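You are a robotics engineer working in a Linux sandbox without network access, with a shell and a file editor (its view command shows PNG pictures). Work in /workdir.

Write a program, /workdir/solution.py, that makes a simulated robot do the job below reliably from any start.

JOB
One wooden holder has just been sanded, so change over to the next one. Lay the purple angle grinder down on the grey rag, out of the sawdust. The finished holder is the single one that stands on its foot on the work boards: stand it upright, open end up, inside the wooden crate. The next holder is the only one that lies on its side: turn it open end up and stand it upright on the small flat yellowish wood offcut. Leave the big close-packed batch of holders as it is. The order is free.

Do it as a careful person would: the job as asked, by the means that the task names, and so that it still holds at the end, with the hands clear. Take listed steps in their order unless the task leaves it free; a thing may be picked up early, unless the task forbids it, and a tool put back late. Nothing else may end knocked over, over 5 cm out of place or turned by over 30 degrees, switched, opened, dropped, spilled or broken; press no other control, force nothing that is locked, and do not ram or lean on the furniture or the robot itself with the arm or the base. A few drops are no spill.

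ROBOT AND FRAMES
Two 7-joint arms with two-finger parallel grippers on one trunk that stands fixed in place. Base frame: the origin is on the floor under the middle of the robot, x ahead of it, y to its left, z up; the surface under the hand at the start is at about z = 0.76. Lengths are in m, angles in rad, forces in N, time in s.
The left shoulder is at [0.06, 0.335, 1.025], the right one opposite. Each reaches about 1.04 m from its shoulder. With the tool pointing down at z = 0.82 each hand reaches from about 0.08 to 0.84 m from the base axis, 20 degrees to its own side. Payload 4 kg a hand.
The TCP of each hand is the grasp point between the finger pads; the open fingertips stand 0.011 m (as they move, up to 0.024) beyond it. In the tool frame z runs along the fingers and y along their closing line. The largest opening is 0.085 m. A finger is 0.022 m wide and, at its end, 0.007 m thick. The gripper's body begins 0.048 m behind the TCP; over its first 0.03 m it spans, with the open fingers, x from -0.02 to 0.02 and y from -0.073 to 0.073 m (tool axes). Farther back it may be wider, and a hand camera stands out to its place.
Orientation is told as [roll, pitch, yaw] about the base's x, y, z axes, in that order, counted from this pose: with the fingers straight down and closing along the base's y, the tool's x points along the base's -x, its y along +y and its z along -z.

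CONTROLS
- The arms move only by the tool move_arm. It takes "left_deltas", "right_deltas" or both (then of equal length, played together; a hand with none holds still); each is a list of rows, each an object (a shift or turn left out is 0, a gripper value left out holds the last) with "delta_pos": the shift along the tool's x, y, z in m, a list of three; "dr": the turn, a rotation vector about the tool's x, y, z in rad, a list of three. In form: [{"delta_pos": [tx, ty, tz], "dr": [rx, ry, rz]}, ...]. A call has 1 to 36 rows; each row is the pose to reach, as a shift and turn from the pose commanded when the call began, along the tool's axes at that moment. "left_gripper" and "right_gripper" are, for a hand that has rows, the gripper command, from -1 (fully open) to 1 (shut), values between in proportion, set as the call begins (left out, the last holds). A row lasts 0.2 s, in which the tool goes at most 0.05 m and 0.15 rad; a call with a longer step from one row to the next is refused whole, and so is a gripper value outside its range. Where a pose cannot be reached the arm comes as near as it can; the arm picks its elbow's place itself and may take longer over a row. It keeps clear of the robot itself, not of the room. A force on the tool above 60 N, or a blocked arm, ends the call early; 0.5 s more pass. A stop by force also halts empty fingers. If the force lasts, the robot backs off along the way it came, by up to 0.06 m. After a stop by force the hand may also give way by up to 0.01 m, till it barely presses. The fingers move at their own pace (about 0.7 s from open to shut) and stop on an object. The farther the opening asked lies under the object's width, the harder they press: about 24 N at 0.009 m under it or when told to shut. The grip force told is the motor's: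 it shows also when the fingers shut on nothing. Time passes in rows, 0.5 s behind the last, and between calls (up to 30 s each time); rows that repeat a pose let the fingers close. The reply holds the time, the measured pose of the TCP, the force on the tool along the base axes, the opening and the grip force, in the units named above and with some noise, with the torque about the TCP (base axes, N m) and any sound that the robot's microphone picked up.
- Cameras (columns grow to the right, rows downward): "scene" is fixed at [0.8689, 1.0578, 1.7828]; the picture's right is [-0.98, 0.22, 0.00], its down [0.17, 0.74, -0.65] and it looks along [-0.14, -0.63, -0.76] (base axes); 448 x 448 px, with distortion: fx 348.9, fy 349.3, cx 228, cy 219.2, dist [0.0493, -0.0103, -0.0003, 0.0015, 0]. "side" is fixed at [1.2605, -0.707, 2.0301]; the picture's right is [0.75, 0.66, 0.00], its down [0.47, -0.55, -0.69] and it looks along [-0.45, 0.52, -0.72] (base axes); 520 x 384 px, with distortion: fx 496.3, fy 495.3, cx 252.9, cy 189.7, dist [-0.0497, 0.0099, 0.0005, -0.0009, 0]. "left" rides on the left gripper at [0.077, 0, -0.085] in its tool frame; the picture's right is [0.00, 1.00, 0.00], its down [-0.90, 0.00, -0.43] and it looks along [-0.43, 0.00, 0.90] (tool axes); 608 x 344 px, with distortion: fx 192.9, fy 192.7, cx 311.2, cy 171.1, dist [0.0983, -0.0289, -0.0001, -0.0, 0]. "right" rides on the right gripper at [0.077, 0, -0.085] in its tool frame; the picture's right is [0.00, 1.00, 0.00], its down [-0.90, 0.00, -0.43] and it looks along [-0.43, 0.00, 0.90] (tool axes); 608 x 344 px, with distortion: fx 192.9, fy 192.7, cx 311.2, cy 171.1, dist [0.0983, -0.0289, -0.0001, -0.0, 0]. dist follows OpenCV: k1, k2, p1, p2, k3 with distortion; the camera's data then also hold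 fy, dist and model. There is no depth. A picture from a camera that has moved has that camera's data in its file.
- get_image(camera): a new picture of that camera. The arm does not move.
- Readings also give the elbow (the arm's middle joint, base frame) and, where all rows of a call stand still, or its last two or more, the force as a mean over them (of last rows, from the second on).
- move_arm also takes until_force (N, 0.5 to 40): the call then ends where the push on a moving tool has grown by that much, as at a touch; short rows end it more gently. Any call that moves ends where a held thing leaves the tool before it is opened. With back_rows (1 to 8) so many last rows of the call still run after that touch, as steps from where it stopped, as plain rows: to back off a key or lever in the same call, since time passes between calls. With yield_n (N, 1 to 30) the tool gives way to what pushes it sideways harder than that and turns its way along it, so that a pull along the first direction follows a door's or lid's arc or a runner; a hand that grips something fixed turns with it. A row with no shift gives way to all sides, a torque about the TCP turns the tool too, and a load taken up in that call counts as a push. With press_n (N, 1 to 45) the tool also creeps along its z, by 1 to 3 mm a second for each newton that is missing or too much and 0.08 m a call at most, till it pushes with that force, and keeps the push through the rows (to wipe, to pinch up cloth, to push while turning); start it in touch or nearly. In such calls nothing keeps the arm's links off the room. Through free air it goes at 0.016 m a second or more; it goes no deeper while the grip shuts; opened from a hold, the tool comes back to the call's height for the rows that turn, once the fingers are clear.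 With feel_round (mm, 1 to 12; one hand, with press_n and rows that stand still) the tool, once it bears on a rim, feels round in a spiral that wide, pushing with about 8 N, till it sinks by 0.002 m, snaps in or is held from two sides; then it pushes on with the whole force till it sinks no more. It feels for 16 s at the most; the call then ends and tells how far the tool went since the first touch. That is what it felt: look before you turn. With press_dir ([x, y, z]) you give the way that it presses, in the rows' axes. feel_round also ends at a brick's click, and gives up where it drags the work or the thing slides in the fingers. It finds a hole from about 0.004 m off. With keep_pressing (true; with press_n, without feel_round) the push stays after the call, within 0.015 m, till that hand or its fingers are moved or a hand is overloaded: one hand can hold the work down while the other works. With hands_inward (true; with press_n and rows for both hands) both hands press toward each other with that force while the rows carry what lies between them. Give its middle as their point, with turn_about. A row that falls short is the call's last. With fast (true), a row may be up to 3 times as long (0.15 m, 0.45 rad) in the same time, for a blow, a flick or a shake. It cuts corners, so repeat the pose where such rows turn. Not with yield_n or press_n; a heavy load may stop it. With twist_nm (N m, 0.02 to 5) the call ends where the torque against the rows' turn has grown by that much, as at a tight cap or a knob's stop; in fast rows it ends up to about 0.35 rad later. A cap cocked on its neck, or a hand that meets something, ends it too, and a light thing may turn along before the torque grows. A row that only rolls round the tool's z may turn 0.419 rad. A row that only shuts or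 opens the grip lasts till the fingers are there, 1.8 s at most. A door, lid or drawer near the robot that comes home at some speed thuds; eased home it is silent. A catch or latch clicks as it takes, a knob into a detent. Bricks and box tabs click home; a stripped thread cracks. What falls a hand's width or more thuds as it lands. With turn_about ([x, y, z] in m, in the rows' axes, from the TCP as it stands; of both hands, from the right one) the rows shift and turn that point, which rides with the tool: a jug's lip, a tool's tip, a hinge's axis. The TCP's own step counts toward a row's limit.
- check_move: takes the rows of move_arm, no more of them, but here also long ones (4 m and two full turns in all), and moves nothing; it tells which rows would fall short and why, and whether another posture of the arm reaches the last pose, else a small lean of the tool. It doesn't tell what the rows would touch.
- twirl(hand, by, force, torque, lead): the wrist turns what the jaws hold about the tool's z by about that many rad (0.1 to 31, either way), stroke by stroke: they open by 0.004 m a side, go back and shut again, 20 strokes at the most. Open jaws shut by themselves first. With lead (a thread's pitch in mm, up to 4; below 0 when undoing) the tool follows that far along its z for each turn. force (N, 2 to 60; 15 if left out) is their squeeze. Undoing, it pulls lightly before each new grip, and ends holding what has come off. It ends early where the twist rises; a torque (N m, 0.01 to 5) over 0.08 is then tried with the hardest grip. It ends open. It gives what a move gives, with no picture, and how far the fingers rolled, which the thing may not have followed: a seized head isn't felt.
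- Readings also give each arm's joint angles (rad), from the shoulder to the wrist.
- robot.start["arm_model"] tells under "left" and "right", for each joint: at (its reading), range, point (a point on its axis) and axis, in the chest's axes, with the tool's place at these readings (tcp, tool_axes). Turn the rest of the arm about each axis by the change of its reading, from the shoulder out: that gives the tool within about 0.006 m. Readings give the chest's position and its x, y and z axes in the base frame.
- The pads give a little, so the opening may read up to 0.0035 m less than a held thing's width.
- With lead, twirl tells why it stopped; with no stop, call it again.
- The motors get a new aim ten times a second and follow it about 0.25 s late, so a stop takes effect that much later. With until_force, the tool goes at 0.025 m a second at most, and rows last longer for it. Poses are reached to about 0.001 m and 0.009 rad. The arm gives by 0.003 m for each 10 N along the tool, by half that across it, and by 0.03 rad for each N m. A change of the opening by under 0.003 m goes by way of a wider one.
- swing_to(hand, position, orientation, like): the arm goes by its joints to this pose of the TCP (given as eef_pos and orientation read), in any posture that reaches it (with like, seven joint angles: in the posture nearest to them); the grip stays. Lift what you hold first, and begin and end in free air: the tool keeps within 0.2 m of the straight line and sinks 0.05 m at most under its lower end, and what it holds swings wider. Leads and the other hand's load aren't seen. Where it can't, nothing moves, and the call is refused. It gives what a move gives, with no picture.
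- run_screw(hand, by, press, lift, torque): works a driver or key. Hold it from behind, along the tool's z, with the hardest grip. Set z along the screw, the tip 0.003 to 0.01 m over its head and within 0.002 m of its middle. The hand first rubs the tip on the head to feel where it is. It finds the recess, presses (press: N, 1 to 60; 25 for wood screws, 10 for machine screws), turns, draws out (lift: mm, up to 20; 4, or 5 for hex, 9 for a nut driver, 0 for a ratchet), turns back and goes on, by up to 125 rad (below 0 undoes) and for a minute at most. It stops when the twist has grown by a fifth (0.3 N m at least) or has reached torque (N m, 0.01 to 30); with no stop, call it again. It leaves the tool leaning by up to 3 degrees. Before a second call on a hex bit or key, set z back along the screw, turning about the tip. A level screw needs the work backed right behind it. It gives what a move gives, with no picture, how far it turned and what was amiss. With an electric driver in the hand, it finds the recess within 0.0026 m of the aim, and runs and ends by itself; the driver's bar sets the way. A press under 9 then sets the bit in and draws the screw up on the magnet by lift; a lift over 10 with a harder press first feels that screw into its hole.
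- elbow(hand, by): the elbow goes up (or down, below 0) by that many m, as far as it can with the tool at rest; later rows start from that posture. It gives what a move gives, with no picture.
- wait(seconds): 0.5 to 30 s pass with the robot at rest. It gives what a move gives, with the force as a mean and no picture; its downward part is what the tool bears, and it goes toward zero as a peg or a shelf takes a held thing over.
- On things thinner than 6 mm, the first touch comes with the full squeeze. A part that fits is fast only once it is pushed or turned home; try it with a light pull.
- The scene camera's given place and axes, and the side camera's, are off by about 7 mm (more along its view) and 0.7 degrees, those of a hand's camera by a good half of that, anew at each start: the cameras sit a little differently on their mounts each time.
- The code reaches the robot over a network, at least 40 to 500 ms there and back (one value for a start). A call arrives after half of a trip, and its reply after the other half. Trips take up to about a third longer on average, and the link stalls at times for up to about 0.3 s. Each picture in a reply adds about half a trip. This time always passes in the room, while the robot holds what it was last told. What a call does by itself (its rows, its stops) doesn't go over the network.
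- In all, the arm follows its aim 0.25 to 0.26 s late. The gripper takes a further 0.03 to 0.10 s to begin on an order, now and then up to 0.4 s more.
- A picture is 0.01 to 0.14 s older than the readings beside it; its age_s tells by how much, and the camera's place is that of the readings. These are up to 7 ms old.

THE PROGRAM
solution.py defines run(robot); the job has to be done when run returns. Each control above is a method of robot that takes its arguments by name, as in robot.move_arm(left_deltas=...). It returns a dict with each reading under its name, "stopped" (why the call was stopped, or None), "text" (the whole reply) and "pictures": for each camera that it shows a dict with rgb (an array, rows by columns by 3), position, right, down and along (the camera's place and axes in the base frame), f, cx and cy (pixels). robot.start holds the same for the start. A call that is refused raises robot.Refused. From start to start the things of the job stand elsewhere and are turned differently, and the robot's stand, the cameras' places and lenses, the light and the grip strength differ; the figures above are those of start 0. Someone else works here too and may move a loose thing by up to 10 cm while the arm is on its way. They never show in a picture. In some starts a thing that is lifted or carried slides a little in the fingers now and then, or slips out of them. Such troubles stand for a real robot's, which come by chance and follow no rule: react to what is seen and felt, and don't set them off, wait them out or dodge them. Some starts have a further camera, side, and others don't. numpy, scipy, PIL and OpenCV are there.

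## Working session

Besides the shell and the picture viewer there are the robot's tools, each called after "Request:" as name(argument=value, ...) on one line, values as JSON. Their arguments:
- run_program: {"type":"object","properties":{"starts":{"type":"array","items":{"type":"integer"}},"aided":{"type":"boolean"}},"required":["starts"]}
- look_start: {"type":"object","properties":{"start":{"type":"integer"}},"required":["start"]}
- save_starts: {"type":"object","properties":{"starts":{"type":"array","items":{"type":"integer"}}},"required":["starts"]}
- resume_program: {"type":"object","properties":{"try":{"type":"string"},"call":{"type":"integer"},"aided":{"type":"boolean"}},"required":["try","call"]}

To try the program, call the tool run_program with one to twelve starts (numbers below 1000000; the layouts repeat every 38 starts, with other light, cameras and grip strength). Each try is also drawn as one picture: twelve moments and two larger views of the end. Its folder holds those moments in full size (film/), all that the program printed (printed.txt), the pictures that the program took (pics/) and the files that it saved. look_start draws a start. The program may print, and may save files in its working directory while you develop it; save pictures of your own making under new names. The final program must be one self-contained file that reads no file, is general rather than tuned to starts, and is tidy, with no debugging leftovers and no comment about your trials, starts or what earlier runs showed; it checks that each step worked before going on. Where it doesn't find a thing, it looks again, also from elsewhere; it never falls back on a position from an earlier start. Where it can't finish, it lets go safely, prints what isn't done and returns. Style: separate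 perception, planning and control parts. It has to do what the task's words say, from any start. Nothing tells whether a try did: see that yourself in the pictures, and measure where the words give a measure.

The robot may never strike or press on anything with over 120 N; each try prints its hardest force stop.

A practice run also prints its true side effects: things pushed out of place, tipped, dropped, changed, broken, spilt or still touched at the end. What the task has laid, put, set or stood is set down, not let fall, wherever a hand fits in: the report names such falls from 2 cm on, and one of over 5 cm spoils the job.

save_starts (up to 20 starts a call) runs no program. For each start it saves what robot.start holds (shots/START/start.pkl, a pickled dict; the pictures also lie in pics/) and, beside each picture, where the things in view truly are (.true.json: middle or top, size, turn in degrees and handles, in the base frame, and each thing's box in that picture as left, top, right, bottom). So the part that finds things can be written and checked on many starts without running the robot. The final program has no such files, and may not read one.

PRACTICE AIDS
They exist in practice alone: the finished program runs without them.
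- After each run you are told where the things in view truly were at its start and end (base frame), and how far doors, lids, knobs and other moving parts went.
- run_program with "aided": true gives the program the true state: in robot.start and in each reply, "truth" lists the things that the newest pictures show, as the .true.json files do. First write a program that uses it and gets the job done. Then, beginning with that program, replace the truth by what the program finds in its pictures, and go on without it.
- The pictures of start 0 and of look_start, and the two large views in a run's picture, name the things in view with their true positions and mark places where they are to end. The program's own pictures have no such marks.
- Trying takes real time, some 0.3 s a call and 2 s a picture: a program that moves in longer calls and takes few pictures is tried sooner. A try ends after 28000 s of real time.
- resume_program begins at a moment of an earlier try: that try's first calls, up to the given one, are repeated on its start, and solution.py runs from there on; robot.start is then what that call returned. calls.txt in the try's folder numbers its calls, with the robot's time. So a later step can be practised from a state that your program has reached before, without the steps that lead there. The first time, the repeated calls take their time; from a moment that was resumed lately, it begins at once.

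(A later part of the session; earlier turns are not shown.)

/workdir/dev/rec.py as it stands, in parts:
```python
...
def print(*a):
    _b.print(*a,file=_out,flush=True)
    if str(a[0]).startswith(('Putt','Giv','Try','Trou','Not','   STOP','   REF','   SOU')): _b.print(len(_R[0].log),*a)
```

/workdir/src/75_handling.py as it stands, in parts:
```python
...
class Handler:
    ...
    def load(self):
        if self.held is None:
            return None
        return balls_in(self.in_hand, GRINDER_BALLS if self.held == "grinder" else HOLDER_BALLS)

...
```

Request:
run_program(starts=[28,29,30,31,32,33,34,35,36,37])

```text
start 28: the program ran to its end; ended at 594 s after 347 calls; force stops 0; side effects: none; picture: runs/028_start28/film.png
truly, at the start (base frame, m): angle grinder middle [0.764, -0.038, 0.816], turned -4.0 degrees; grey rag middle [0.6, 0.189, 0.795]; rough wooden holder middle [1.015, 0.166, 0.841], turned 43.0 degrees; crate top [0.99, 0.493, 0.794], turned 173.0 degrees; rough wooden holder middle [0.635, 0.82, 0.814], turned -160.0 degrees; wood offcut middle [0.493, 0.543, 0.793], turned 126.0 degrees; sanded wooden holder middle [0.529, -0.461, 0.819], turned -180.0 degrees; sanded wooden holder middle [0.533, -0.537, 0.819], turned -90.0 degrees; sanded wooden holder middle [0.453, -0.454, 0.819], turned 91.0 degrees; sanded wooden holder middle [0.456, -0.535, 0.819], turned 0.0 degrees; sanded wooden holder middle [0.605, -0.452, 0.819], turned -90.0 degrees; sanded wooden holder middle [0.611, -0.533, 0.819], turned 0.0 degrees; sanded wooden holder middle [0.453, -0.374, 0.819], turned 179.0 degrees; sanded wooden holder middle [0.384, -0.526, 0.819], turned 0.0 degrees; sanded wooden holder middle [0.381, -0.44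, 0.819], turned -89.0 degrees; sanded wooden holder middle [0.461, -0.613, 0.819], turned -91.0 degrees
truly, at the end (base frame, m): angle grinder middle [0.599, 0.183, 0.816], turned 46.0 degrees; grey rag middle [0.598, 0.188, 0.79]; rough wooden holder middle [1.012, 0.489, 0.853], turned 9.0 degrees; crate top [0.99, 0.493, 0.794], turned 173.0 degrees; rough wooden holder middle [0.492, 0.544, 0.863], turned 44.0 degrees; wood offcut middle [0.493, 0.543, 0.793], turned 126.0 degrees; sanded wooden holder middle [0.453, -0.454, 0.819], turned 91.0 degrees; sanded wooden holder middle [0.381, -0.44, 0.819], turned -89.0 degrees; sanded wooden holder middle [0.456, -0.535, 0.819], turned 0.0 degrees; sanded wooden holder middle [0.529, -0.461, 0.819], turned -180.0 degrees; sanded wooden holder middle [0.453, -0.374, 0.819], turned 179.0 degrees; sanded wooden holder middle [0.384, -0.526, 0.819], turned 0.0 degrees; sanded wooden holder middle [0.533, -0.537, 0.819], turned -90.0 degrees; sanded wooden holder middle [0.461, -0.613, 0.819], turned -91.0 degrees; sanded wooden holder middle [0.605, -0.452, 0.819], turned -90.0 degrees; sanded wooden holder middle [0.388, -0.607, 0.819], turned -90.0 degrees
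truly, parts that move: sanding pad turns from 0 (shut) to 360 (open) degrees: -0 at the start, -18.3 to 0.4 on the way, -18.3 at the end; grinder switch slides from 0 (shut) to 12 (open) mm: -0 at the start, -0 to -0 on the way, -0 at the end; speed dial turns from 0 (shut) to 180 (open) degrees: 90 at the start, 90 to 90 on the way, 90 at the end; spindle lock button slides from 0 (shut) to 4 (open) mm: -0 at the start, -0 to -0 on the way, -0 at the end
Trouble with standing the finished holder in the crate: the finished holder is no longer where it was.
Trouble with standing the next holder on the offcut: the arm was stopped: stopped in row 12 (left hand): the held thing left the tool; the commanded pose is now the measured one.

start 29: the program ran to its end; ended at 505 s after 290 calls; force stops 0; side effects: none; picture: runs/028_start29/film.png
truly, at the start (base frame, m): angle grinder middle [0.764, -0.037, 0.816], turned -4.0 degrees; grey rag middle [0.6, 0.189, 0.795]; rough wooden holder middle [1.01, 0.111, 0.841], turned 56.0 degrees; crate top [0.908, 0.547, 0.794], turned -174.0 degrees; rough wooden holder middle [0.635, 0.82, 0.814], turned -160.0 degrees; wood offcut middle [0.391, 0.707, 0.793], turned -24.0 degrees; speed dial middle [0.689, -0.068, 0.807], turned to 90.0 degrees (shut 0.0, open 180.0); grinder switch middle [0.798, -0.046, 0.85], slid to -0.0 (shut 0.0, open 0.012)
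truly, at the end (base frame, m): angle grinder middle [0.601, 0.186, 0.816], turned 54.0 degrees; grey rag middle [0.599, 0.189, 0.789]; rough wooden holder middle [0.905, 0.545, 0.853], turned 104.0 degrees; crate top [0.908, 0.547, 0.794], turned -174.0 degrees; rough wooden holder middle [0.393, 0.708, 0.863], turned -137.0 degrees; wood offcut middle [0.391, 0.707, 0.793], turned -24.0 degrees; sanded wooden holder middle [0.453, -0.454, 0.819], turned 91.0 degrees; sanded wooden holder middle [0.381, -0.44, 0.819], turned -89.0 degrees; sanded wooden holder middle [0.456, -0.535, 0.819], turned 0.0 degrees; sanded wooden holder middle [0.529, -0.461, 0.819], turned -180.0 degrees; sanded wooden holder middle [0.453, -0.374, 0.819], turned 179.0 degrees; sanded wooden holder middle [0.384, -0.526, 0.819], turned 0.0 degrees; sanded wooden holder middle [0.533, -0.537, 0.819], turned -90.0 degrees; sanded wooden holder middle [0.461, -0.613, 0.819], turned -91.0 degrees; sanded wooden holder middle [0.605, -0.452, 0.819], turned -90.0 degrees; sanded wooden holder middle [0.388, -0.607, 0.819], turned -90.0 degrees
truly, parts that move: speed dial turns from 0 (shut) to 180 (open) degrees: 90 at the start, 90 to 90 on the way, 90 at the end; grinder switch slides from 0 (shut) to 12 (open) mm: -0 at the start, -0 to -0 on the way, -0 at the end; sanding pad turns from 0 (shut) to 360 (open) degrees: -0 at the start, -142 to 0.3 on the way, -142 at the end; spindle lock button slides from 0 (shut) to 4 (open) mm: -0 at the start, -0 to -0 on the way, -0 at the end

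start 30: the program ran to its end; ended at 578 s after 356 calls; force stops 0; side effects: none; picture: runs/028_start30/film.png
truly, at the start (base frame, m): angle grinder middle [0.814, -0.038, 0.816], turned -4.0 degrees; grey rag middle [0.65, 0.189, 0.795]; rough wooden holder middle [0.808, 0.164, 0.841], turned 104.0 degrees; crate top [0.9, 0.488, 0.794], turned 3.0 degrees; rough wooden holder middle [0.685, 0.82, 0.814], turned -160.0 degrees; wood offcut middle [0.461, 0.723, 0.793], turned 133.0 degrees; speed dial middle [0.739, -0.068, 0.807], turned to 90.0 degrees (shut 0.0, open 180.0)
truly, at the end (base frame, m): angle grinder middle [0.65, 0.171, 0.816], turned 23.0 degrees; grey rag middle [0.648, 0.189, 0.791]; rough wooden holder middle [0.865, 0.487, 0.853], turned 101.0 degrees; crate top [0.9, 0.488, 0.794], turned 3.0 degrees; rough wooden holder middle [0.462, 0.721, 0.863], turned -159.0 degrees; wood offcut middle [0.461, 0.723, 0.793], turned 133.0 degrees; sanded wooden holder middle [0.431, -0.44, 0.819], turned -89.0 degrees; sanded wooden holder middle [0.503, -0.454, 0.819], turned 91.0 degrees; sanded wooden holder middle [0.434, -0.526, 0.819], turned 0.0 degrees; sanded wooden holder middle [0.506, -0.535, 0.819], turned 0.0 degrees; sanded wooden holder middle [0.503, -0.374, 0.819], turned 179.0 degrees; sanded wooden holder middle [0.579, -0.461, 0.819], turned -180.0 degrees; sanded wooden holder middle [0.438, -0.607, 0.819], turned -90.0 degrees; sanded wooden holder middle [0.583, -0.537, 0.819], turned -90.0 degrees; sanded wooden holder middle [0.511, -0.613, 0.819], turned -91.0 degrees; sanded wooden holder middle [0.655, -0.452, 0.819], turned -90.0 degrees
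truly, parts that move: speed dial turns from 0 (shut) to 180 (open) degrees: 90 at the start, 90 to 90 on the way, 90 at the end; sanding pad turns from 0 (shut) to 360 (open) degrees: -0 at the start, -218.2 to 0.5 on the way, -218.2 at the end; grinder switch slides from 0 (shut) to 12 (open) mm: -0 at the start, -0 to -0 on the way, -0 at the end; spindle lock button slides from 0 (shut) to 4 (open) mm: -0 at the start, -0 to -0 on the way, -0 at the end
Trouble with standing the next holder on the offcut: the holder has slid to the ends of the fingers.

start 31: the program ran to its end; ended at 897 s after 503 calls; force stops 0; side effects: none; picture: runs/028_start31/film.png
truly, at the start (base frame, m): angle grinder middle [0.764, -0.038, 0.816], turned -4.0 degrees; grey rag middle [0.6, 0.189, 0.795]; rough wooden holder middle [1.006, 0.029, 0.841], turned -8.0 degrees; crate top [0.996, 0.691, 0.794], turned -175.0 degrees; rough wooden holder middle [0.635, 0.82, 0.814], turned -160.0 degrees; wood offcut middle [0.348, 0.721, 0.793], turned 159.0 degrees; sanded wooden holder middle [0.529, -0.461, 0.819], turned -180.0 degrees; sanded wooden holder middle [0.453, -0.454, 0.819], turned 91.0 degrees; sanded wooden holder middle [0.605, -0.452, 0.819], turned -90.0 degrees; sanded wooden holder middle [0.533, -0.537, 0.819], turned -90.0 degrees; sanded wooden holder middle [0.453, -0.374, 0.819], turned 179.0 degrees; sanded wooden holder middle [0.456, -0.535, 0.819], turned 0.0 degrees; sanded wooden holder middle [0.611, -0.533, 0.819], turned 0.0 degrees; sanded wooden holder middle [0.381, -0.44, 0.819], turned -89.0 degrees; sanded wooden holder middle [0.384, -0.526, 0.819], turned 0.0 degrees; sanded wooden holder middle [0.687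, -0.456, 0.819], turned -90.0 degrees
truly, at the end (base frame, m): angle grinder middle [0.597, 0.182, 0.816], turned 44.0 degrees; grey rag middle [0.598, 0.189, 0.79]; rough wooden holder middle [0.989, 0.737, 0.853], turned 42.0 degrees; crate top [0.992, 0.694, 0.794], turned -174.0 degrees; rough wooden holder middle [0.349, 0.72, 0.863], turned -141.0 degrees; wood offcut middle [0.348, 0.721, 0.793], turned 159.0 degrees; sanded wooden holder middle [0.453, -0.454, 0.819], turned 91.0 degrees; sanded wooden holder middle [0.381, -0.44, 0.819], turned -89.0 degrees; sanded wooden holder middle [0.456, -0.535, 0.819], turned 0.0 degrees; sanded wooden holder middle [0.529, -0.461, 0.819], turned -180.0 degrees; sanded wooden holder middle [0.453, -0.374, 0.819], turned 179.0 degrees; sanded wooden holder middle [0.384, -0.526, 0.819], turned 0.0 degrees; sanded wooden holder middle [0.533, -0.537, 0.819], turned -90.0 degrees; sanded wooden holder middle [0.461, -0.613, 0.819], turned -91.0 degrees; sanded wooden holder middle [0.605, -0.452, 0.819], turned -90.0 degrees; sanded wooden holder middle [0.388, -0.607, 0.819], turned -90.0 degrees
truly, parts that move: sanding pad turns from 0 (shut) to 360 (open) degrees: -0 at the start, -155.6 to -0 on the way, -155.6 at the end; grinder switch slides from 0 (shut) to 12 (open) mm: -0 at the start, -0 to -0 on the way, -0 at the end; speed dial turns from 0 (shut) to 180 (open) degrees: 90 at the start, 90 to 90 on the way, 90 at the end; spindle lock button slides from 0 (shut) to 4 (open) mm: -0 at the start, -0 to -0 on the way, -0 at the end
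Trouble with standing the finished holder in the crate: the holder has slid to the ends of the fingers.
Trouble with standing the finished holder in the crate: the holder has slid to the ends of the fingers.
Trouble with standing the finished holder in the crate: the arm was stopped: stopped in row 7 (left hand): the held thing left the tool; the commanded pose is now the measured one.

start 32: the program ran to its end; ended at 907 s after 471 calls; force stops 0; side effects: none; picture: runs/028_start32/film.png
truly, at the start (base frame, m): angle grinder middle [0.764, -0.038, 0.816], turned -4.0 degrees; grey rag middle [0.6, 0.189, 0.795]; rough wooden holder middle [1.007, 0.265, 0.841], turned 26.0 degrees; crate top [0.948, 0.588, 0.794], turned -1.0 degrees; rough wooden holder middle [0.635, 0.82, 0.814], turned -160.0 degrees; wood offcut middle [0.455, 0.408, 0.793], turned 135.0 degrees; sanded wooden holder middle [0.381, -0.44, 0.819], turned -89.0 degrees; sanded wooden holder middle [0.453, -0.454, 0.819], turned 91.0 degrees; sanded wooden holder middle [0.453, -0.374, 0.819], turned 179.0 degrees; sanded wooden holder middle [0.384, -0.526, 0.819], turned 0.0 degrees; sanded wooden holder middle [0.456, -0.535, 0.819], turned 0.0 degrees; sanded wooden holder middle [0.529, -0.461, 0.819], turned -180.0 degrees; sanded wooden holder middle [0.388, -0.607, 0.819], turned -90.0 degrees; sanded wooden holder middle [0.533, -0.537, 0.819], turned -90.0 degrees; sanded wooden holder middle [0.461, -0.613, 0.819], turned -91.0 degrees; sanded wooden holder middle [0.605, -0.452, 0.819], turned -90.0 degrees
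truly, at the end (base frame, m): angle grinder middle [0.599, 0.181, 0.816], turned 46.0 degrees; grey rag middle [0.598, 0.189, 0.79]; rough wooden holder middle [0.966, 0.586, 0.853], turned -164.0 degrees; crate top [0.948, 0.588, 0.794], turned -1.0 degrees; rough wooden holder middle [0.004, 1.212, 0.059], turned -7.0 degrees; wood offcut middle [0.455, 0.408, 0.793], turned 135.0 degrees; sanded wooden holder middle [0.453, -0.454, 0.819], turned 91.0 degrees; sanded wooden holder middle [0.381, -0.44, 0.819], turned -89.0 degrees; sanded wooden holder middle [0.456, -0.535, 0.819], turned 0.0 degrees; sanded wooden holder middle [0.529, -0.461, 0.819], turned -180.0 degrees; sanded wooden holder middle [0.453, -0.374, 0.819], turned 179.0 degrees; sanded wooden holder middle [0.384, -0.526, 0.819], turned 0.0 degrees; sanded wooden holder middle [0.533, -0.537, 0.819], turned -90.0 degrees; sanded wooden holder middle [0.461, -0.613, 0.819], turned -91.0 degrees; sanded wooden holder middle [0.605, -0.452, 0.819], turned -90.0 degrees; sanded wooden holder middle [0.388, -0.607, 0.819], turned -90.0 degrees
truly, parts that move: sanding pad turns from 0 (shut) to 360 (open) degrees: -0 at the start, -170.3 to 0.1 on the way, -170.3 at the end; grinder switch slides from 0 (shut) to 12 (open) mm: -0 at the start, -0 to -0 on the way, -0 at the end; speed dial turns from 0 (shut) to 180 (open) degrees: 90 at the start, 90 to 90 on the way, 90 at the end; spindle lock button slides from 0 (shut) to 4 (open) mm: -0 at the start, -0 to -0 on the way, -0 at the end
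Trouble with standing the finished holder in the crate: the arm was stopped: stopped in row 1 (left hand): the held thing left the tool; the commanded pose is now the measured one.
Trouble with standing the finished holder in the crate: the arm was stopped: stopped in row 9 (left hand): the held thing left the tool; the commanded pose is now the measured one.
Trouble with standing the finished holder in the crate: the holder has slid to the ends of the fingers.
Trouble with standing the next holder on the offcut: the arm was stopped: stopped in row 12 (left hand): the held thing left the tool; the commanded pose is now the measured one.
Putting off standing the next holder on the offcut: the next holder is not seen.
Giving up: the next holder is not seen.
Not done: standing the next holder on the offcut.

start 33: the program ran to its end; ended at 558 s after 314 calls; force stops 0; side effects: none; picture: runs/028_start33/film.png
truly, at the start (base frame, m): angle grinder middle [0.764, -0.037, 0.816], turned -4.0 degrees; grey rag middle [0.6, 0.189, 0.795]; rough wooden holder middle [0.985, 0.104, 0.841], turned -70.0 degrees; crate top [0.938, 0.519, 0.794], turned -94.0 degrees; rough wooden holder middle [0.635, 0.82, 0.814], turned -160.0 degrees; wood offcut middle [0.362, 0.486, 0.793], turned -63.0 degrees; speed dial middle [0.689, -0.068, 0.807], turned to 90.0 degrees (shut 0.0, open 180.0); sanded wooden holder middle [0.453, -0.374, 0.819], turned 179.0 degrees
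truly, at the end (base frame, m): angle grinder middle [0.598, 0.183, 0.816], turned 45.0 degrees; grey rag middle [0.598, 0.189, 0.79]; rough wooden holder middle [0.951, 0.478, 0.853], turned -62.0 degrees; crate top [0.938, 0.519, 0.794], turned -94.0 degrees; rough wooden holder middle [0.364, 0.488, 0.863], turned -160.0 degrees; wood offcut middle [0.362, 0.486, 0.793], turned -63.0 degrees; sanded wooden holder middle [0.453, -0.454, 0.819], turned 91.0 degrees; sanded wooden holder middle [0.381, -0.44, 0.819], turned -89.0 degrees; sanded wooden holder middle [0.456, -0.535, 0.819], turned 0.0 degrees; sanded wooden holder middle [0.529, -0.461, 0.819], turned -180.0 degrees; sanded wooden holder middle [0.453, -0.374, 0.819], turned 179.0 degrees; sanded wooden holder middle [0.384, -0.526, 0.819], turned 0.0 degrees; sanded wooden holder middle [0.533, -0.537, 0.819], turned -90.0 degrees; sanded wooden holder middle [0.461, -0.613, 0.819], turned -91.0 degrees; sanded wooden holder middle [0.605, -0.452, 0.819], turned -90.0 degrees; sanded wooden holder middle [0.388, -0.607, 0.819], turned -90.0 degrees
truly, parts that move: speed dial turns from 0 (shut) to 180 (open) degrees: 90 at the start, 90 to 90 on the way, 90 at the end; sanding pad turns from 0 (shut) to 360 (open) degrees: -0 at the start, -153.7 to -0 on the way, -153.7 at the end; grinder switch slides from 0 (shut) to 12 (open) mm: -0 at the start, -0 to -0 on the way, -0 at the end; spindle lock button slides from 0 (shut) to 4 (open) mm: -0 at the start, -0 to -0 on the way, -0 at the end

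start 34: the program ran to its end; ended at 513 s after 322 calls; force stops 0; side effects: none; picture: runs/028_start34/film.png
truly, at the start (base frame, m): angle grinder middle [0.764, -0.038, 0.816], turned -4.0 degrees; grey rag middle [0.6, 0.189, 0.795]; rough wooden holder middle [0.795, 0.109, 0.841], turned 52.0 degrees; crate top [0.947, 0.688, 0.794], turned 93.0 degrees; rough wooden holder middle [0.635, 0.82, 0.814], turned -160.0 degrees; wood offcut middle [0.382, 0.33, 0.793], turned 73.0 degrees; speed dial middle [0.689, -0.068, 0.807], turned to 90.0 degrees (shut 0.0, open 180.0)
truly, at the end (base frame, m): angle grinder middle [0.604, 0.18, 0.816], turned 42.0 degrees; grey rag middle [0.598, 0.188, 0.79]; rough wooden holder middle [0.966, 0.627, 0.853], turned 109.0 degrees; crate top [0.944, 0.687, 0.794], turned 94.0 degrees; rough wooden holder middle [0.384, 0.328, 0.863], turned 162.0 degrees; wood offcut middle [0.382, 0.33, 0.793], turned 73.0 degrees; sanded wooden holder middle [0.453, -0.454, 0.819], turned 91.0 degrees; sanded wooden holder middle [0.381, -0.44, 0.819], turned -89.0 degrees; sanded wooden holder middle [0.456, -0.535, 0.819], turned 0.0 degrees; sanded wooden holder middle [0.529, -0.461, 0.819], turned -180.0 degrees; sanded wooden holder middle [0.453, -0.374, 0.819], turned 179.0 degrees; sanded wooden holder middle [0.384, -0.526, 0.819], turned 0.0 degrees; sanded wooden holder middle [0.533, -0.537, 0.819], turned -90.0 degrees; sanded wooden holder middle [0.461, -0.613, 0.819], turned -91.0 degrees; sanded wooden holder middle [0.605, -0.452, 0.819], turned -90.0 degrees; sanded wooden holder middle [0.388, -0.607, 0.819], turned -90.0 degrees
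truly, parts that move: speed dial turns from 0 (shut) to 180 (open) degrees: 90 at the start, 90 to 90 on the way, 90 at the end; sanding pad turns from 0 (shut) to 360 (open) degrees: -0 at the start, -152.3 to 0.6 on the way, -152.3 at the end; grinder switch slides from 0 (shut) to 12 (open) mm: -0 at the start, -0 to -0 on the way, -0 at the end; spindle lock button slides from 0 (shut) to 4 (open) mm: -0 at the start, -0 to -0 on the way, -0 at the end

start 35: the program ran to its end; ended at 534 s after 334 calls; force stops 0; side effects: none; picture: runs/028_start35/film.png
truly, at the start (base frame, m): angle grinder middle [0.764, -0.038, 0.816], turned -4.0 degrees; grey rag middle [0.6, 0.189, 0.795]; rough wooden holder middle [0.781, 0.107, 0.841], turned -104.0 degrees; crate top [0.933, 0.572, 0.794], turned -69.0 degrees; rough wooden holder middle [0.635, 0.82, 0.814], turned -160.0 degrees; wood offcut middle [0.402, 0.594, 0.793], turned -38.0 degrees; sanded wooden holder middle [0.381, -0.44, 0.819], turned -89.0 degrees; sanded wooden holder middle [0.453, -0.454, 0.819], turned 91.0 degrees; sanded wooden holder middle [0.453, -0.374, 0.819], turned 179.0 degrees; sanded wooden holder middle [0.384, -0.526, 0.819], turned 0.0 degrees; sanded wooden holder middle [0.456, -0.535, 0.819], turned 0.0 degrees; sanded wooden holder middle [0.529, -0.461, 0.819], turned -180.0 degrees; sanded wooden holder middle [0.533, -0.537, 0.819], turned -90.0 degrees; sanded wooden holder middle [0.388, -0.607, 0.819], turned -90.0 degrees; sanded wooden holder middle [0.461, -0.613, 0.819], turned -91.0 degrees; sanded wooden holder middle [0.605, -0.452, 0.819], turned -90.0 degrees
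truly, at the end (base frame, m): angle grinder middle [0.598, 0.175, 0.816], turned 44.0 degrees; grey rag middle [0.598, 0.189, 0.79]; rough wooden holder middle [0.929, 0.569, 0.853], turned -94.0 degrees; crate top [0.931, 0.569, 0.794], turned -70.0 degrees; rough wooden holder middle [0.402, 0.595, 0.863], turned -158.0 degrees; wood offcut middle [0.402, 0.594, 0.793], turned -38.0 degrees; sanded wooden holder middle [0.453, -0.454, 0.819], turned 91.0 degrees; sanded wooden holder middle [0.381, -0.44, 0.819], turned -89.0 degrees; sanded wooden holder middle [0.456, -0.535, 0.819], turned 0.0 degrees; sanded wooden holder middle [0.529, -0.461, 0.819], turned -180.0 degrees; sanded wooden holder middle [0.453, -0.374, 0.819], turned 179.0 degrees; sanded wooden holder middle [0.384, -0.526, 0.819], turned 0.0 degrees; sanded wooden holder middle [0.533, -0.537, 0.819], turned -90.0 degrees; sanded wooden holder middle [0.461, -0.613, 0.819], turned -91.0 degrees; sanded wooden holder middle [0.605, -0.452, 0.819], turned -90.0 degrees; sanded wooden holder middle [0.388, -0.607, 0.819], turned -90.0 degrees
truly, parts that move: sanding pad turns from 0 (shut) to 360 (open) degrees: -0 at the start, -191.5 to -0 on the way, -191.2 at the end; grinder switch slides from 0 (shut) to 12 (open) mm: -0 at the start, -0 to -0 on the way, -0 at the end; speed dial turns from 0 (shut) to 180 (open) degrees: 90 at the start, 90 to 90 on the way, 90 at the end; spindle lock button slides from 0 (shut) to 4 (open) mm: -0 at the start, -0 to -0 on the way, -0 at the end

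start 36: the program ran to its end; ended at 426 s after 252 calls; force stops 0; side effects: none; picture: runs/028_start36/film.png
truly, at the start (base frame, m): angle grinder middle [0.764, -0.038, 0.816], turned -4.0 degrees; grey rag middle [0.6, 0.189, 0.795]; rough wooden holder middle [0.91, 0.19, 0.841], turned -76.0 degrees; crate top [0.666, 0.533, 0.794], turned 175.0 degrees; rough wooden holder middle [0.635, 0.82, 0.814], turned -160.0 degrees; wood offcut middle [0.444, 0.78, 0.793], turned 165.0 degrees; speed dial middle [0.689, -0.068, 0.807], turned to 90.0 degrees (shut 0.0, open 180.0); wooden crate middle [0.666, 0.533, 0.887], turned 175.0 degrees
truly, at the end (base frame, m): angle grinder middle [0.598, 0.18, 0.816], turned 44.0 degrees; grey rag middle [0.597, 0.188, 0.79]; rough wooden holder middle [0.669, 0.572, 0.853], turned -15.0 degrees; crate top [0.666, 0.533, 0.794], turned 175.0 degrees; rough wooden holder middle [0.445, 0.782, 0.863], turned 75.0 degrees; wood offcut middle [0.444, 0.78, 0.793], turned 165.0 degrees; sanded wooden holder middle [0.453, -0.454, 0.819], turned 91.0 degrees; sanded wooden holder middle [0.381, -0.44, 0.819], turned -89.0 degrees; sanded wooden holder middle [0.456, -0.535, 0.819], turned 0.0 degrees; sanded wooden holder middle [0.529, -0.461, 0.819], turned -180.0 degrees; sanded wooden holder middle [0.453, -0.374, 0.819], turned 179.0 degrees; sanded wooden holder middle [0.384, -0.526, 0.819], turned 0.0 degrees; sanded wooden holder middle [0.533, -0.537, 0.819], turned -90.0 degrees; wooden crate middle [0.666, 0.533, 0.887], turned 175.0 degrees; sanded wooden holder middle [0.461, -0.613, 0.819], turned -91.0 degrees; sanded wooden holder middle [0.605, -0.452, 0.819], turned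 -90.0 degrees
truly, parts that move: speed dial turns from 0 (shut) to 180 (open) degrees: 90 at the start, 90 to 90 on the way, 90 at the end; sanding pad turns from 0 (shut) to 360 (open) degrees: -0 at the start, -182.2 to 0.5 on the way, -182.2 at the end; grinder switch slides from 0 (shut) to 12 (open) mm: -0 at the start, -0 to -0 on the way, -0 at the end; spindle lock button slides from 0 (shut) to 4 (open) mm: -0 at the start, -0 to -0 on the way, -0 at the end

start 37: the program ran to its end; ended at 613 s after 400 calls; force stops 0; side effects: none; picture: runs/028_start37/film.png
truly, at the start (base frame, m): angle grinder middle [0.764, -0.038, 0.816], turned -4.0 degrees; grey rag middle [0.6, 0.189, 0.795]; rough wooden holder middle [1.013, 0.171, 0.841], turned -77.0 degrees; crate top [0.978, 0.499, 0.794], turned 32.0 degrees; rough wooden holder middle [0.635, 0.82, 0.814], turned -160.0 degrees; wood offcut middle [0.342, 0.632, 0.793], turned 127.0 degrees; speed dial middle [0.689, -0.068, 0.807], turned to 90.0 degrees (shut 0.0, open 180.0)
truly, at the end (base frame, m): angle grinder middle [0.601, 0.18, 0.816], turned 41.0 degrees; grey rag middle [0.598, 0.188, 0.79]; rough wooden holder middle [0.96, 0.487, 0.853], turned -81.0 degrees; crate top [0.978, 0.499, 0.794], turned 32.0 degrees; rough wooden holder middle [0.344, 0.631, 0.863], turned -151.0 degrees; wood offcut middle [0.342, 0.632, 0.793], turned 127.0 degrees; sanded wooden holder middle [0.453, -0.454, 0.819], turned 91.0 degrees; sanded wooden holder middle [0.381, -0.44, 0.819], turned -89.0 degrees; sanded wooden holder middle [0.456, -0.535, 0.819], turned 0.0 degrees; sanded wooden holder middle [0.529, -0.461, 0.819], turned -180.0 degrees;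 sanded wooden holder middle [0.453, -0.374, 0.819], turned 179.0 degrees; sanded wooden holder middle [0.384, -0.526, 0.819], turned 0.0 degrees; sanded wooden holder middle [0.533, -0.537, 0.819], turned -90.0 degrees; sanded wooden holder middle [0.461, -0.613, 0.819], turned -91.0 degrees; sanded wooden holder middle [0.605, -0.452, 0.819], turned -90.0 degrees; sanded wooden holder middle [0.388, -0.607, 0.819], turned -90.0 degrees
truly, parts that move: speed dial turns from 0 (shut) to 180 (open) degrees: 90 at the start, 90 to 90 on the way, 90 at the end; sanding pad turns from 0 (shut) to 360 (open) degrees: -0 at the start, -152.5 to 0.3 on the way, -152.5 at the end; grinder switch slides from 0 (shut) to 12 (open) mm: -0 at the start, -0 to -0 on the way, -0 at the end; spindle lock button slides from 0 (shut) to 4 (open) mm: -0 at the start, -0 to -0 on the way, -0 at the end
Trouble with standing the finished holder in the crate: the holder cannot be put there as it is held.
Trouble with standing the finished holder in the crate: the finished holder is no longer where it was.
```

View /workdir/runs/028_start32/film.png

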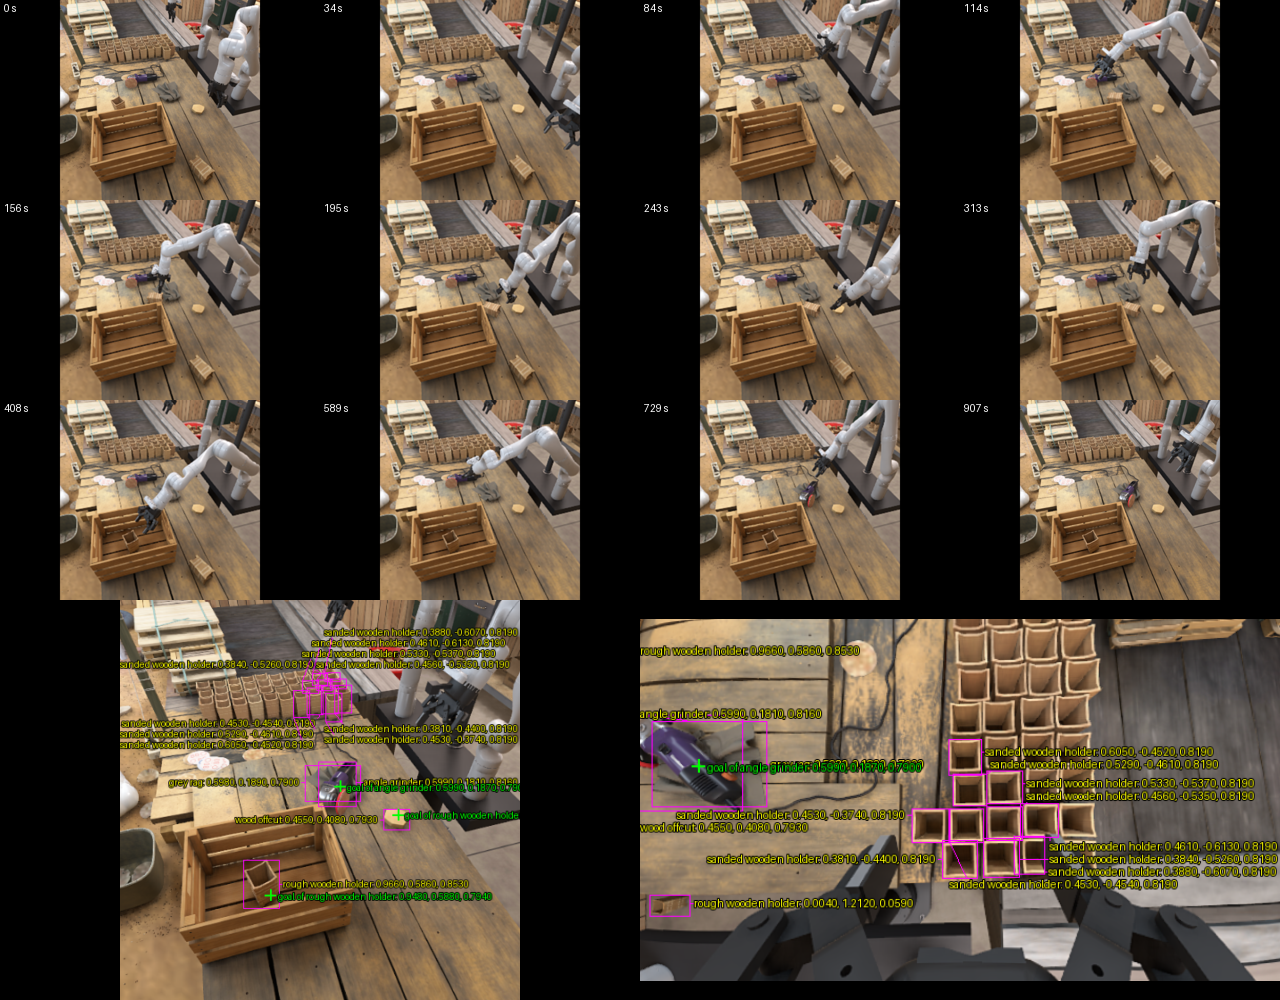

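```bash
cd /workdir && ls runs/028_start32 runs/028_start32/film; grep -n "left the tool" runs/028_start32/calls.txt | cut -c1-250; sed -n '1,3p' runs/028_start32/calls.txt | cut -c1-250; grep -n "trial" solution.py
```

```text
runs/028_start32:
calls.txt
film
film.png
pics
printed.txt
solution.py

runs/028_start32/film:
00_0s.png
01_34s.png
02_84s.png
03_114s.png
04_156s.png
05_195s.png
06_243s.png
07_313s.png
08_408s.png
09_589s.png
10_729s.png
11_907s.png
1 2.0 s move_arm
2 3.4 s move_arm
3 13.6 s swing_to
510:                trials = best + offsets * steps
511:                scores = self.score(views, Pose.stack([pose_of(*trial) for trial in trials]), crate)
512:                best = trials[np.argmax(scores)]
524:        trials = np.array(list(itertools.product(*(range(-n, n + 1) for n in counts)))) * steps
525:        scores = np.concatenate([self.score(views, Pose.stack([pose_of(*trial) for trial in part]), crate)
526:                                 for part in np.array_split(trials, 1 + len(trials) // 300)])
527:        return trials[np.argsort(-scores)]
```

```bash
cd /workdir && sed -n '205,275p' runs/028_start32/calls.txt | grep -v check_move | tr '\n' ';'; echo; ls runs/028_start32/pics | head -3; python3 - <<'E'
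import json,glob
for f in sorted(glob.glob('/workdir/runs/028_start32/pics/*left.json'))[36:62]:
    d=json.load(open(f)); print(f.split('/')[-1],[round(x,2) for x in d['position']],[round(x,2) for x in d['along']])
E
```

```text
205 365.6 s move_arm;206 365.7 s get_image;207 366.8 s wait;209 370.3 s move_arm;211 375.0 s move_arm;213 379.1 s move_arm;214 379.1 s get_image;215 380.3 s wait;216 384.6 s get_image;218 389.6 s move_arm;220 389.7 s get_image;221 390.9 s wait;222 396.0 s move_arm;223 400.2 s move_arm;224 402.0 s move_arm;225 404.6 s move_arm;226 404.6 s get_image;228 409.7 s move_arm;230 412.6 s move_arm;232 415.6 s move_arm;234 417.8 s move_arm;236 417.9 s get_image;237 420.5 s move_arm;238 420.6 s get_image;239 424.3 s move_arm;240 426.2 s move_arm;241 426.3 s get_image;242 428.0 s move_arm;243 428.1 s get_image;244 429.2 s wait;246 433.4 s move_arm;247 434.4 s wait;248 436.8 s move_arm;250 439.0 s move_arm;251 440.4 s elbow;253 442.5 s move_arm;254 442.6 s get_image;256 445.9 s move_arm;258 449.2 s move_arm;259 450.3 s elbow;260 450.4 s get_image;262 452.9 s move_arm;264 455.5 s move_arm;265 455.6 s get_image;267 488.0 s move_arm;269 490.6 s move_arm;270 490.7 s get_image;272 494.0 s move_arm;273 494.1 s get_image;275 497.5 s move_arm;
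000_left.json
000_left.png
000_right.json
209_left.json [0.65, 0.38, 1.15] [-0.13, -0.13, -0.98]
212_left.json [0.58, 0.24, 1.1] [0.04, 0.07, -1.0]
218_left.json [0.56, 0.5, 1.1] [0.04, -0.06, -1.0]
229_left.json [0.5, 0.52, 0.91] [0.63, -0.62, -0.46]
231_left.json [0.52, 0.51, 0.89] [0.63, -0.62, -0.46]
235_left.json [0.54, 0.48, 0.84] [0.63, -0.62, -0.46]
237_left.json [0.54, 0.48, 0.87] [0.63, -0.62, -0.46]
245_left.json [0.78, 0.53, 1.29] [0.37, 0.1, -0.92]
247_left.json [0.78, 0.53, 1.29] [0.37, 0.1, -0.92]
252_left.json [0.95, 0.58, 1.05] [0.34, 0.1, -0.93]
258_left.json [0.89, 0.56, 1.08] [0.34, 0.09, -0.94]
269_left.json [0.64, 0.8, 1.01] [0.01, -0.04, -1.0]
271_left.json [0.64, 0.82, 0.98] [0.01, -0.04, -1.0]
274_left.json [0.63, 0.84, 0.93] [0.01, -0.05, -1.0]
276_left.json [0.63, 0.84, 0.95] [0.01, -0.04, -1.0]
288_left.json [0.49, 0.78, 1.13] [0.06, -0.17, -0.98]
294_left.json [0.3, 0.87, 1.1] [0.08, -0.01, -1.0]
300_left.json [0.41, 0.7, 1.1] [0.02, 0.08, -1.0]
306_left.json [0.49, 0.3, 1.26] [-0.1, -0.0, -0.99]
309_left.json [0.7, 0.1, 1.26] [0.22, -0.12, -0.97]
314_left.json [0.86, 0.35, 1.26] [0.57, 0.0, -0.82]
317_left.json [0.82, 0.69, 1.29] [0.51, 0.23, -0.83]
321_left.json [0.63, 0.76, 1.26] [0.08, 0.15, -0.99]
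324_left.json [0.52, 0.56, 1.26] [-0.09, -0.01, -1.0]
330_left.json [0.72, 0.05, 1.17] [0.07, -0.03, -1.0]
333_left.json [0.65, -0.08, 1.12] [0.32, 0.09, -0.94]
```

```bash
cd /workdir && ls && wc -l solution.py src/* && diff solution.py /tmp/solution_clean_028.py && echo same && cat build.sh
```

```text
__pycache__
build.sh
dev
pics
runs
shots
solution.py
src
start0
  2577 solution.py
   211 src/10_base.py
   257 src/20_view.py
   333 src/30_models.py
   170 src/40_colour.py
   404 src/50_plan.py
   267 src/52_holder.py
   103 src/54_crate.py
    86 src/56_grinder.py
   188 src/60_arm.py
   143 src/70_look.py
   251 src/75_handling.py
   164 src/80_job.py
  5154 total
same
#!/bin/bash
# build.sh [extra files]: concatenates the parts into solution.py
cd /workdir; cat src/*.py "$@" > solution.py; python3 -m py_compile solution.py && wc -l solution.py
```

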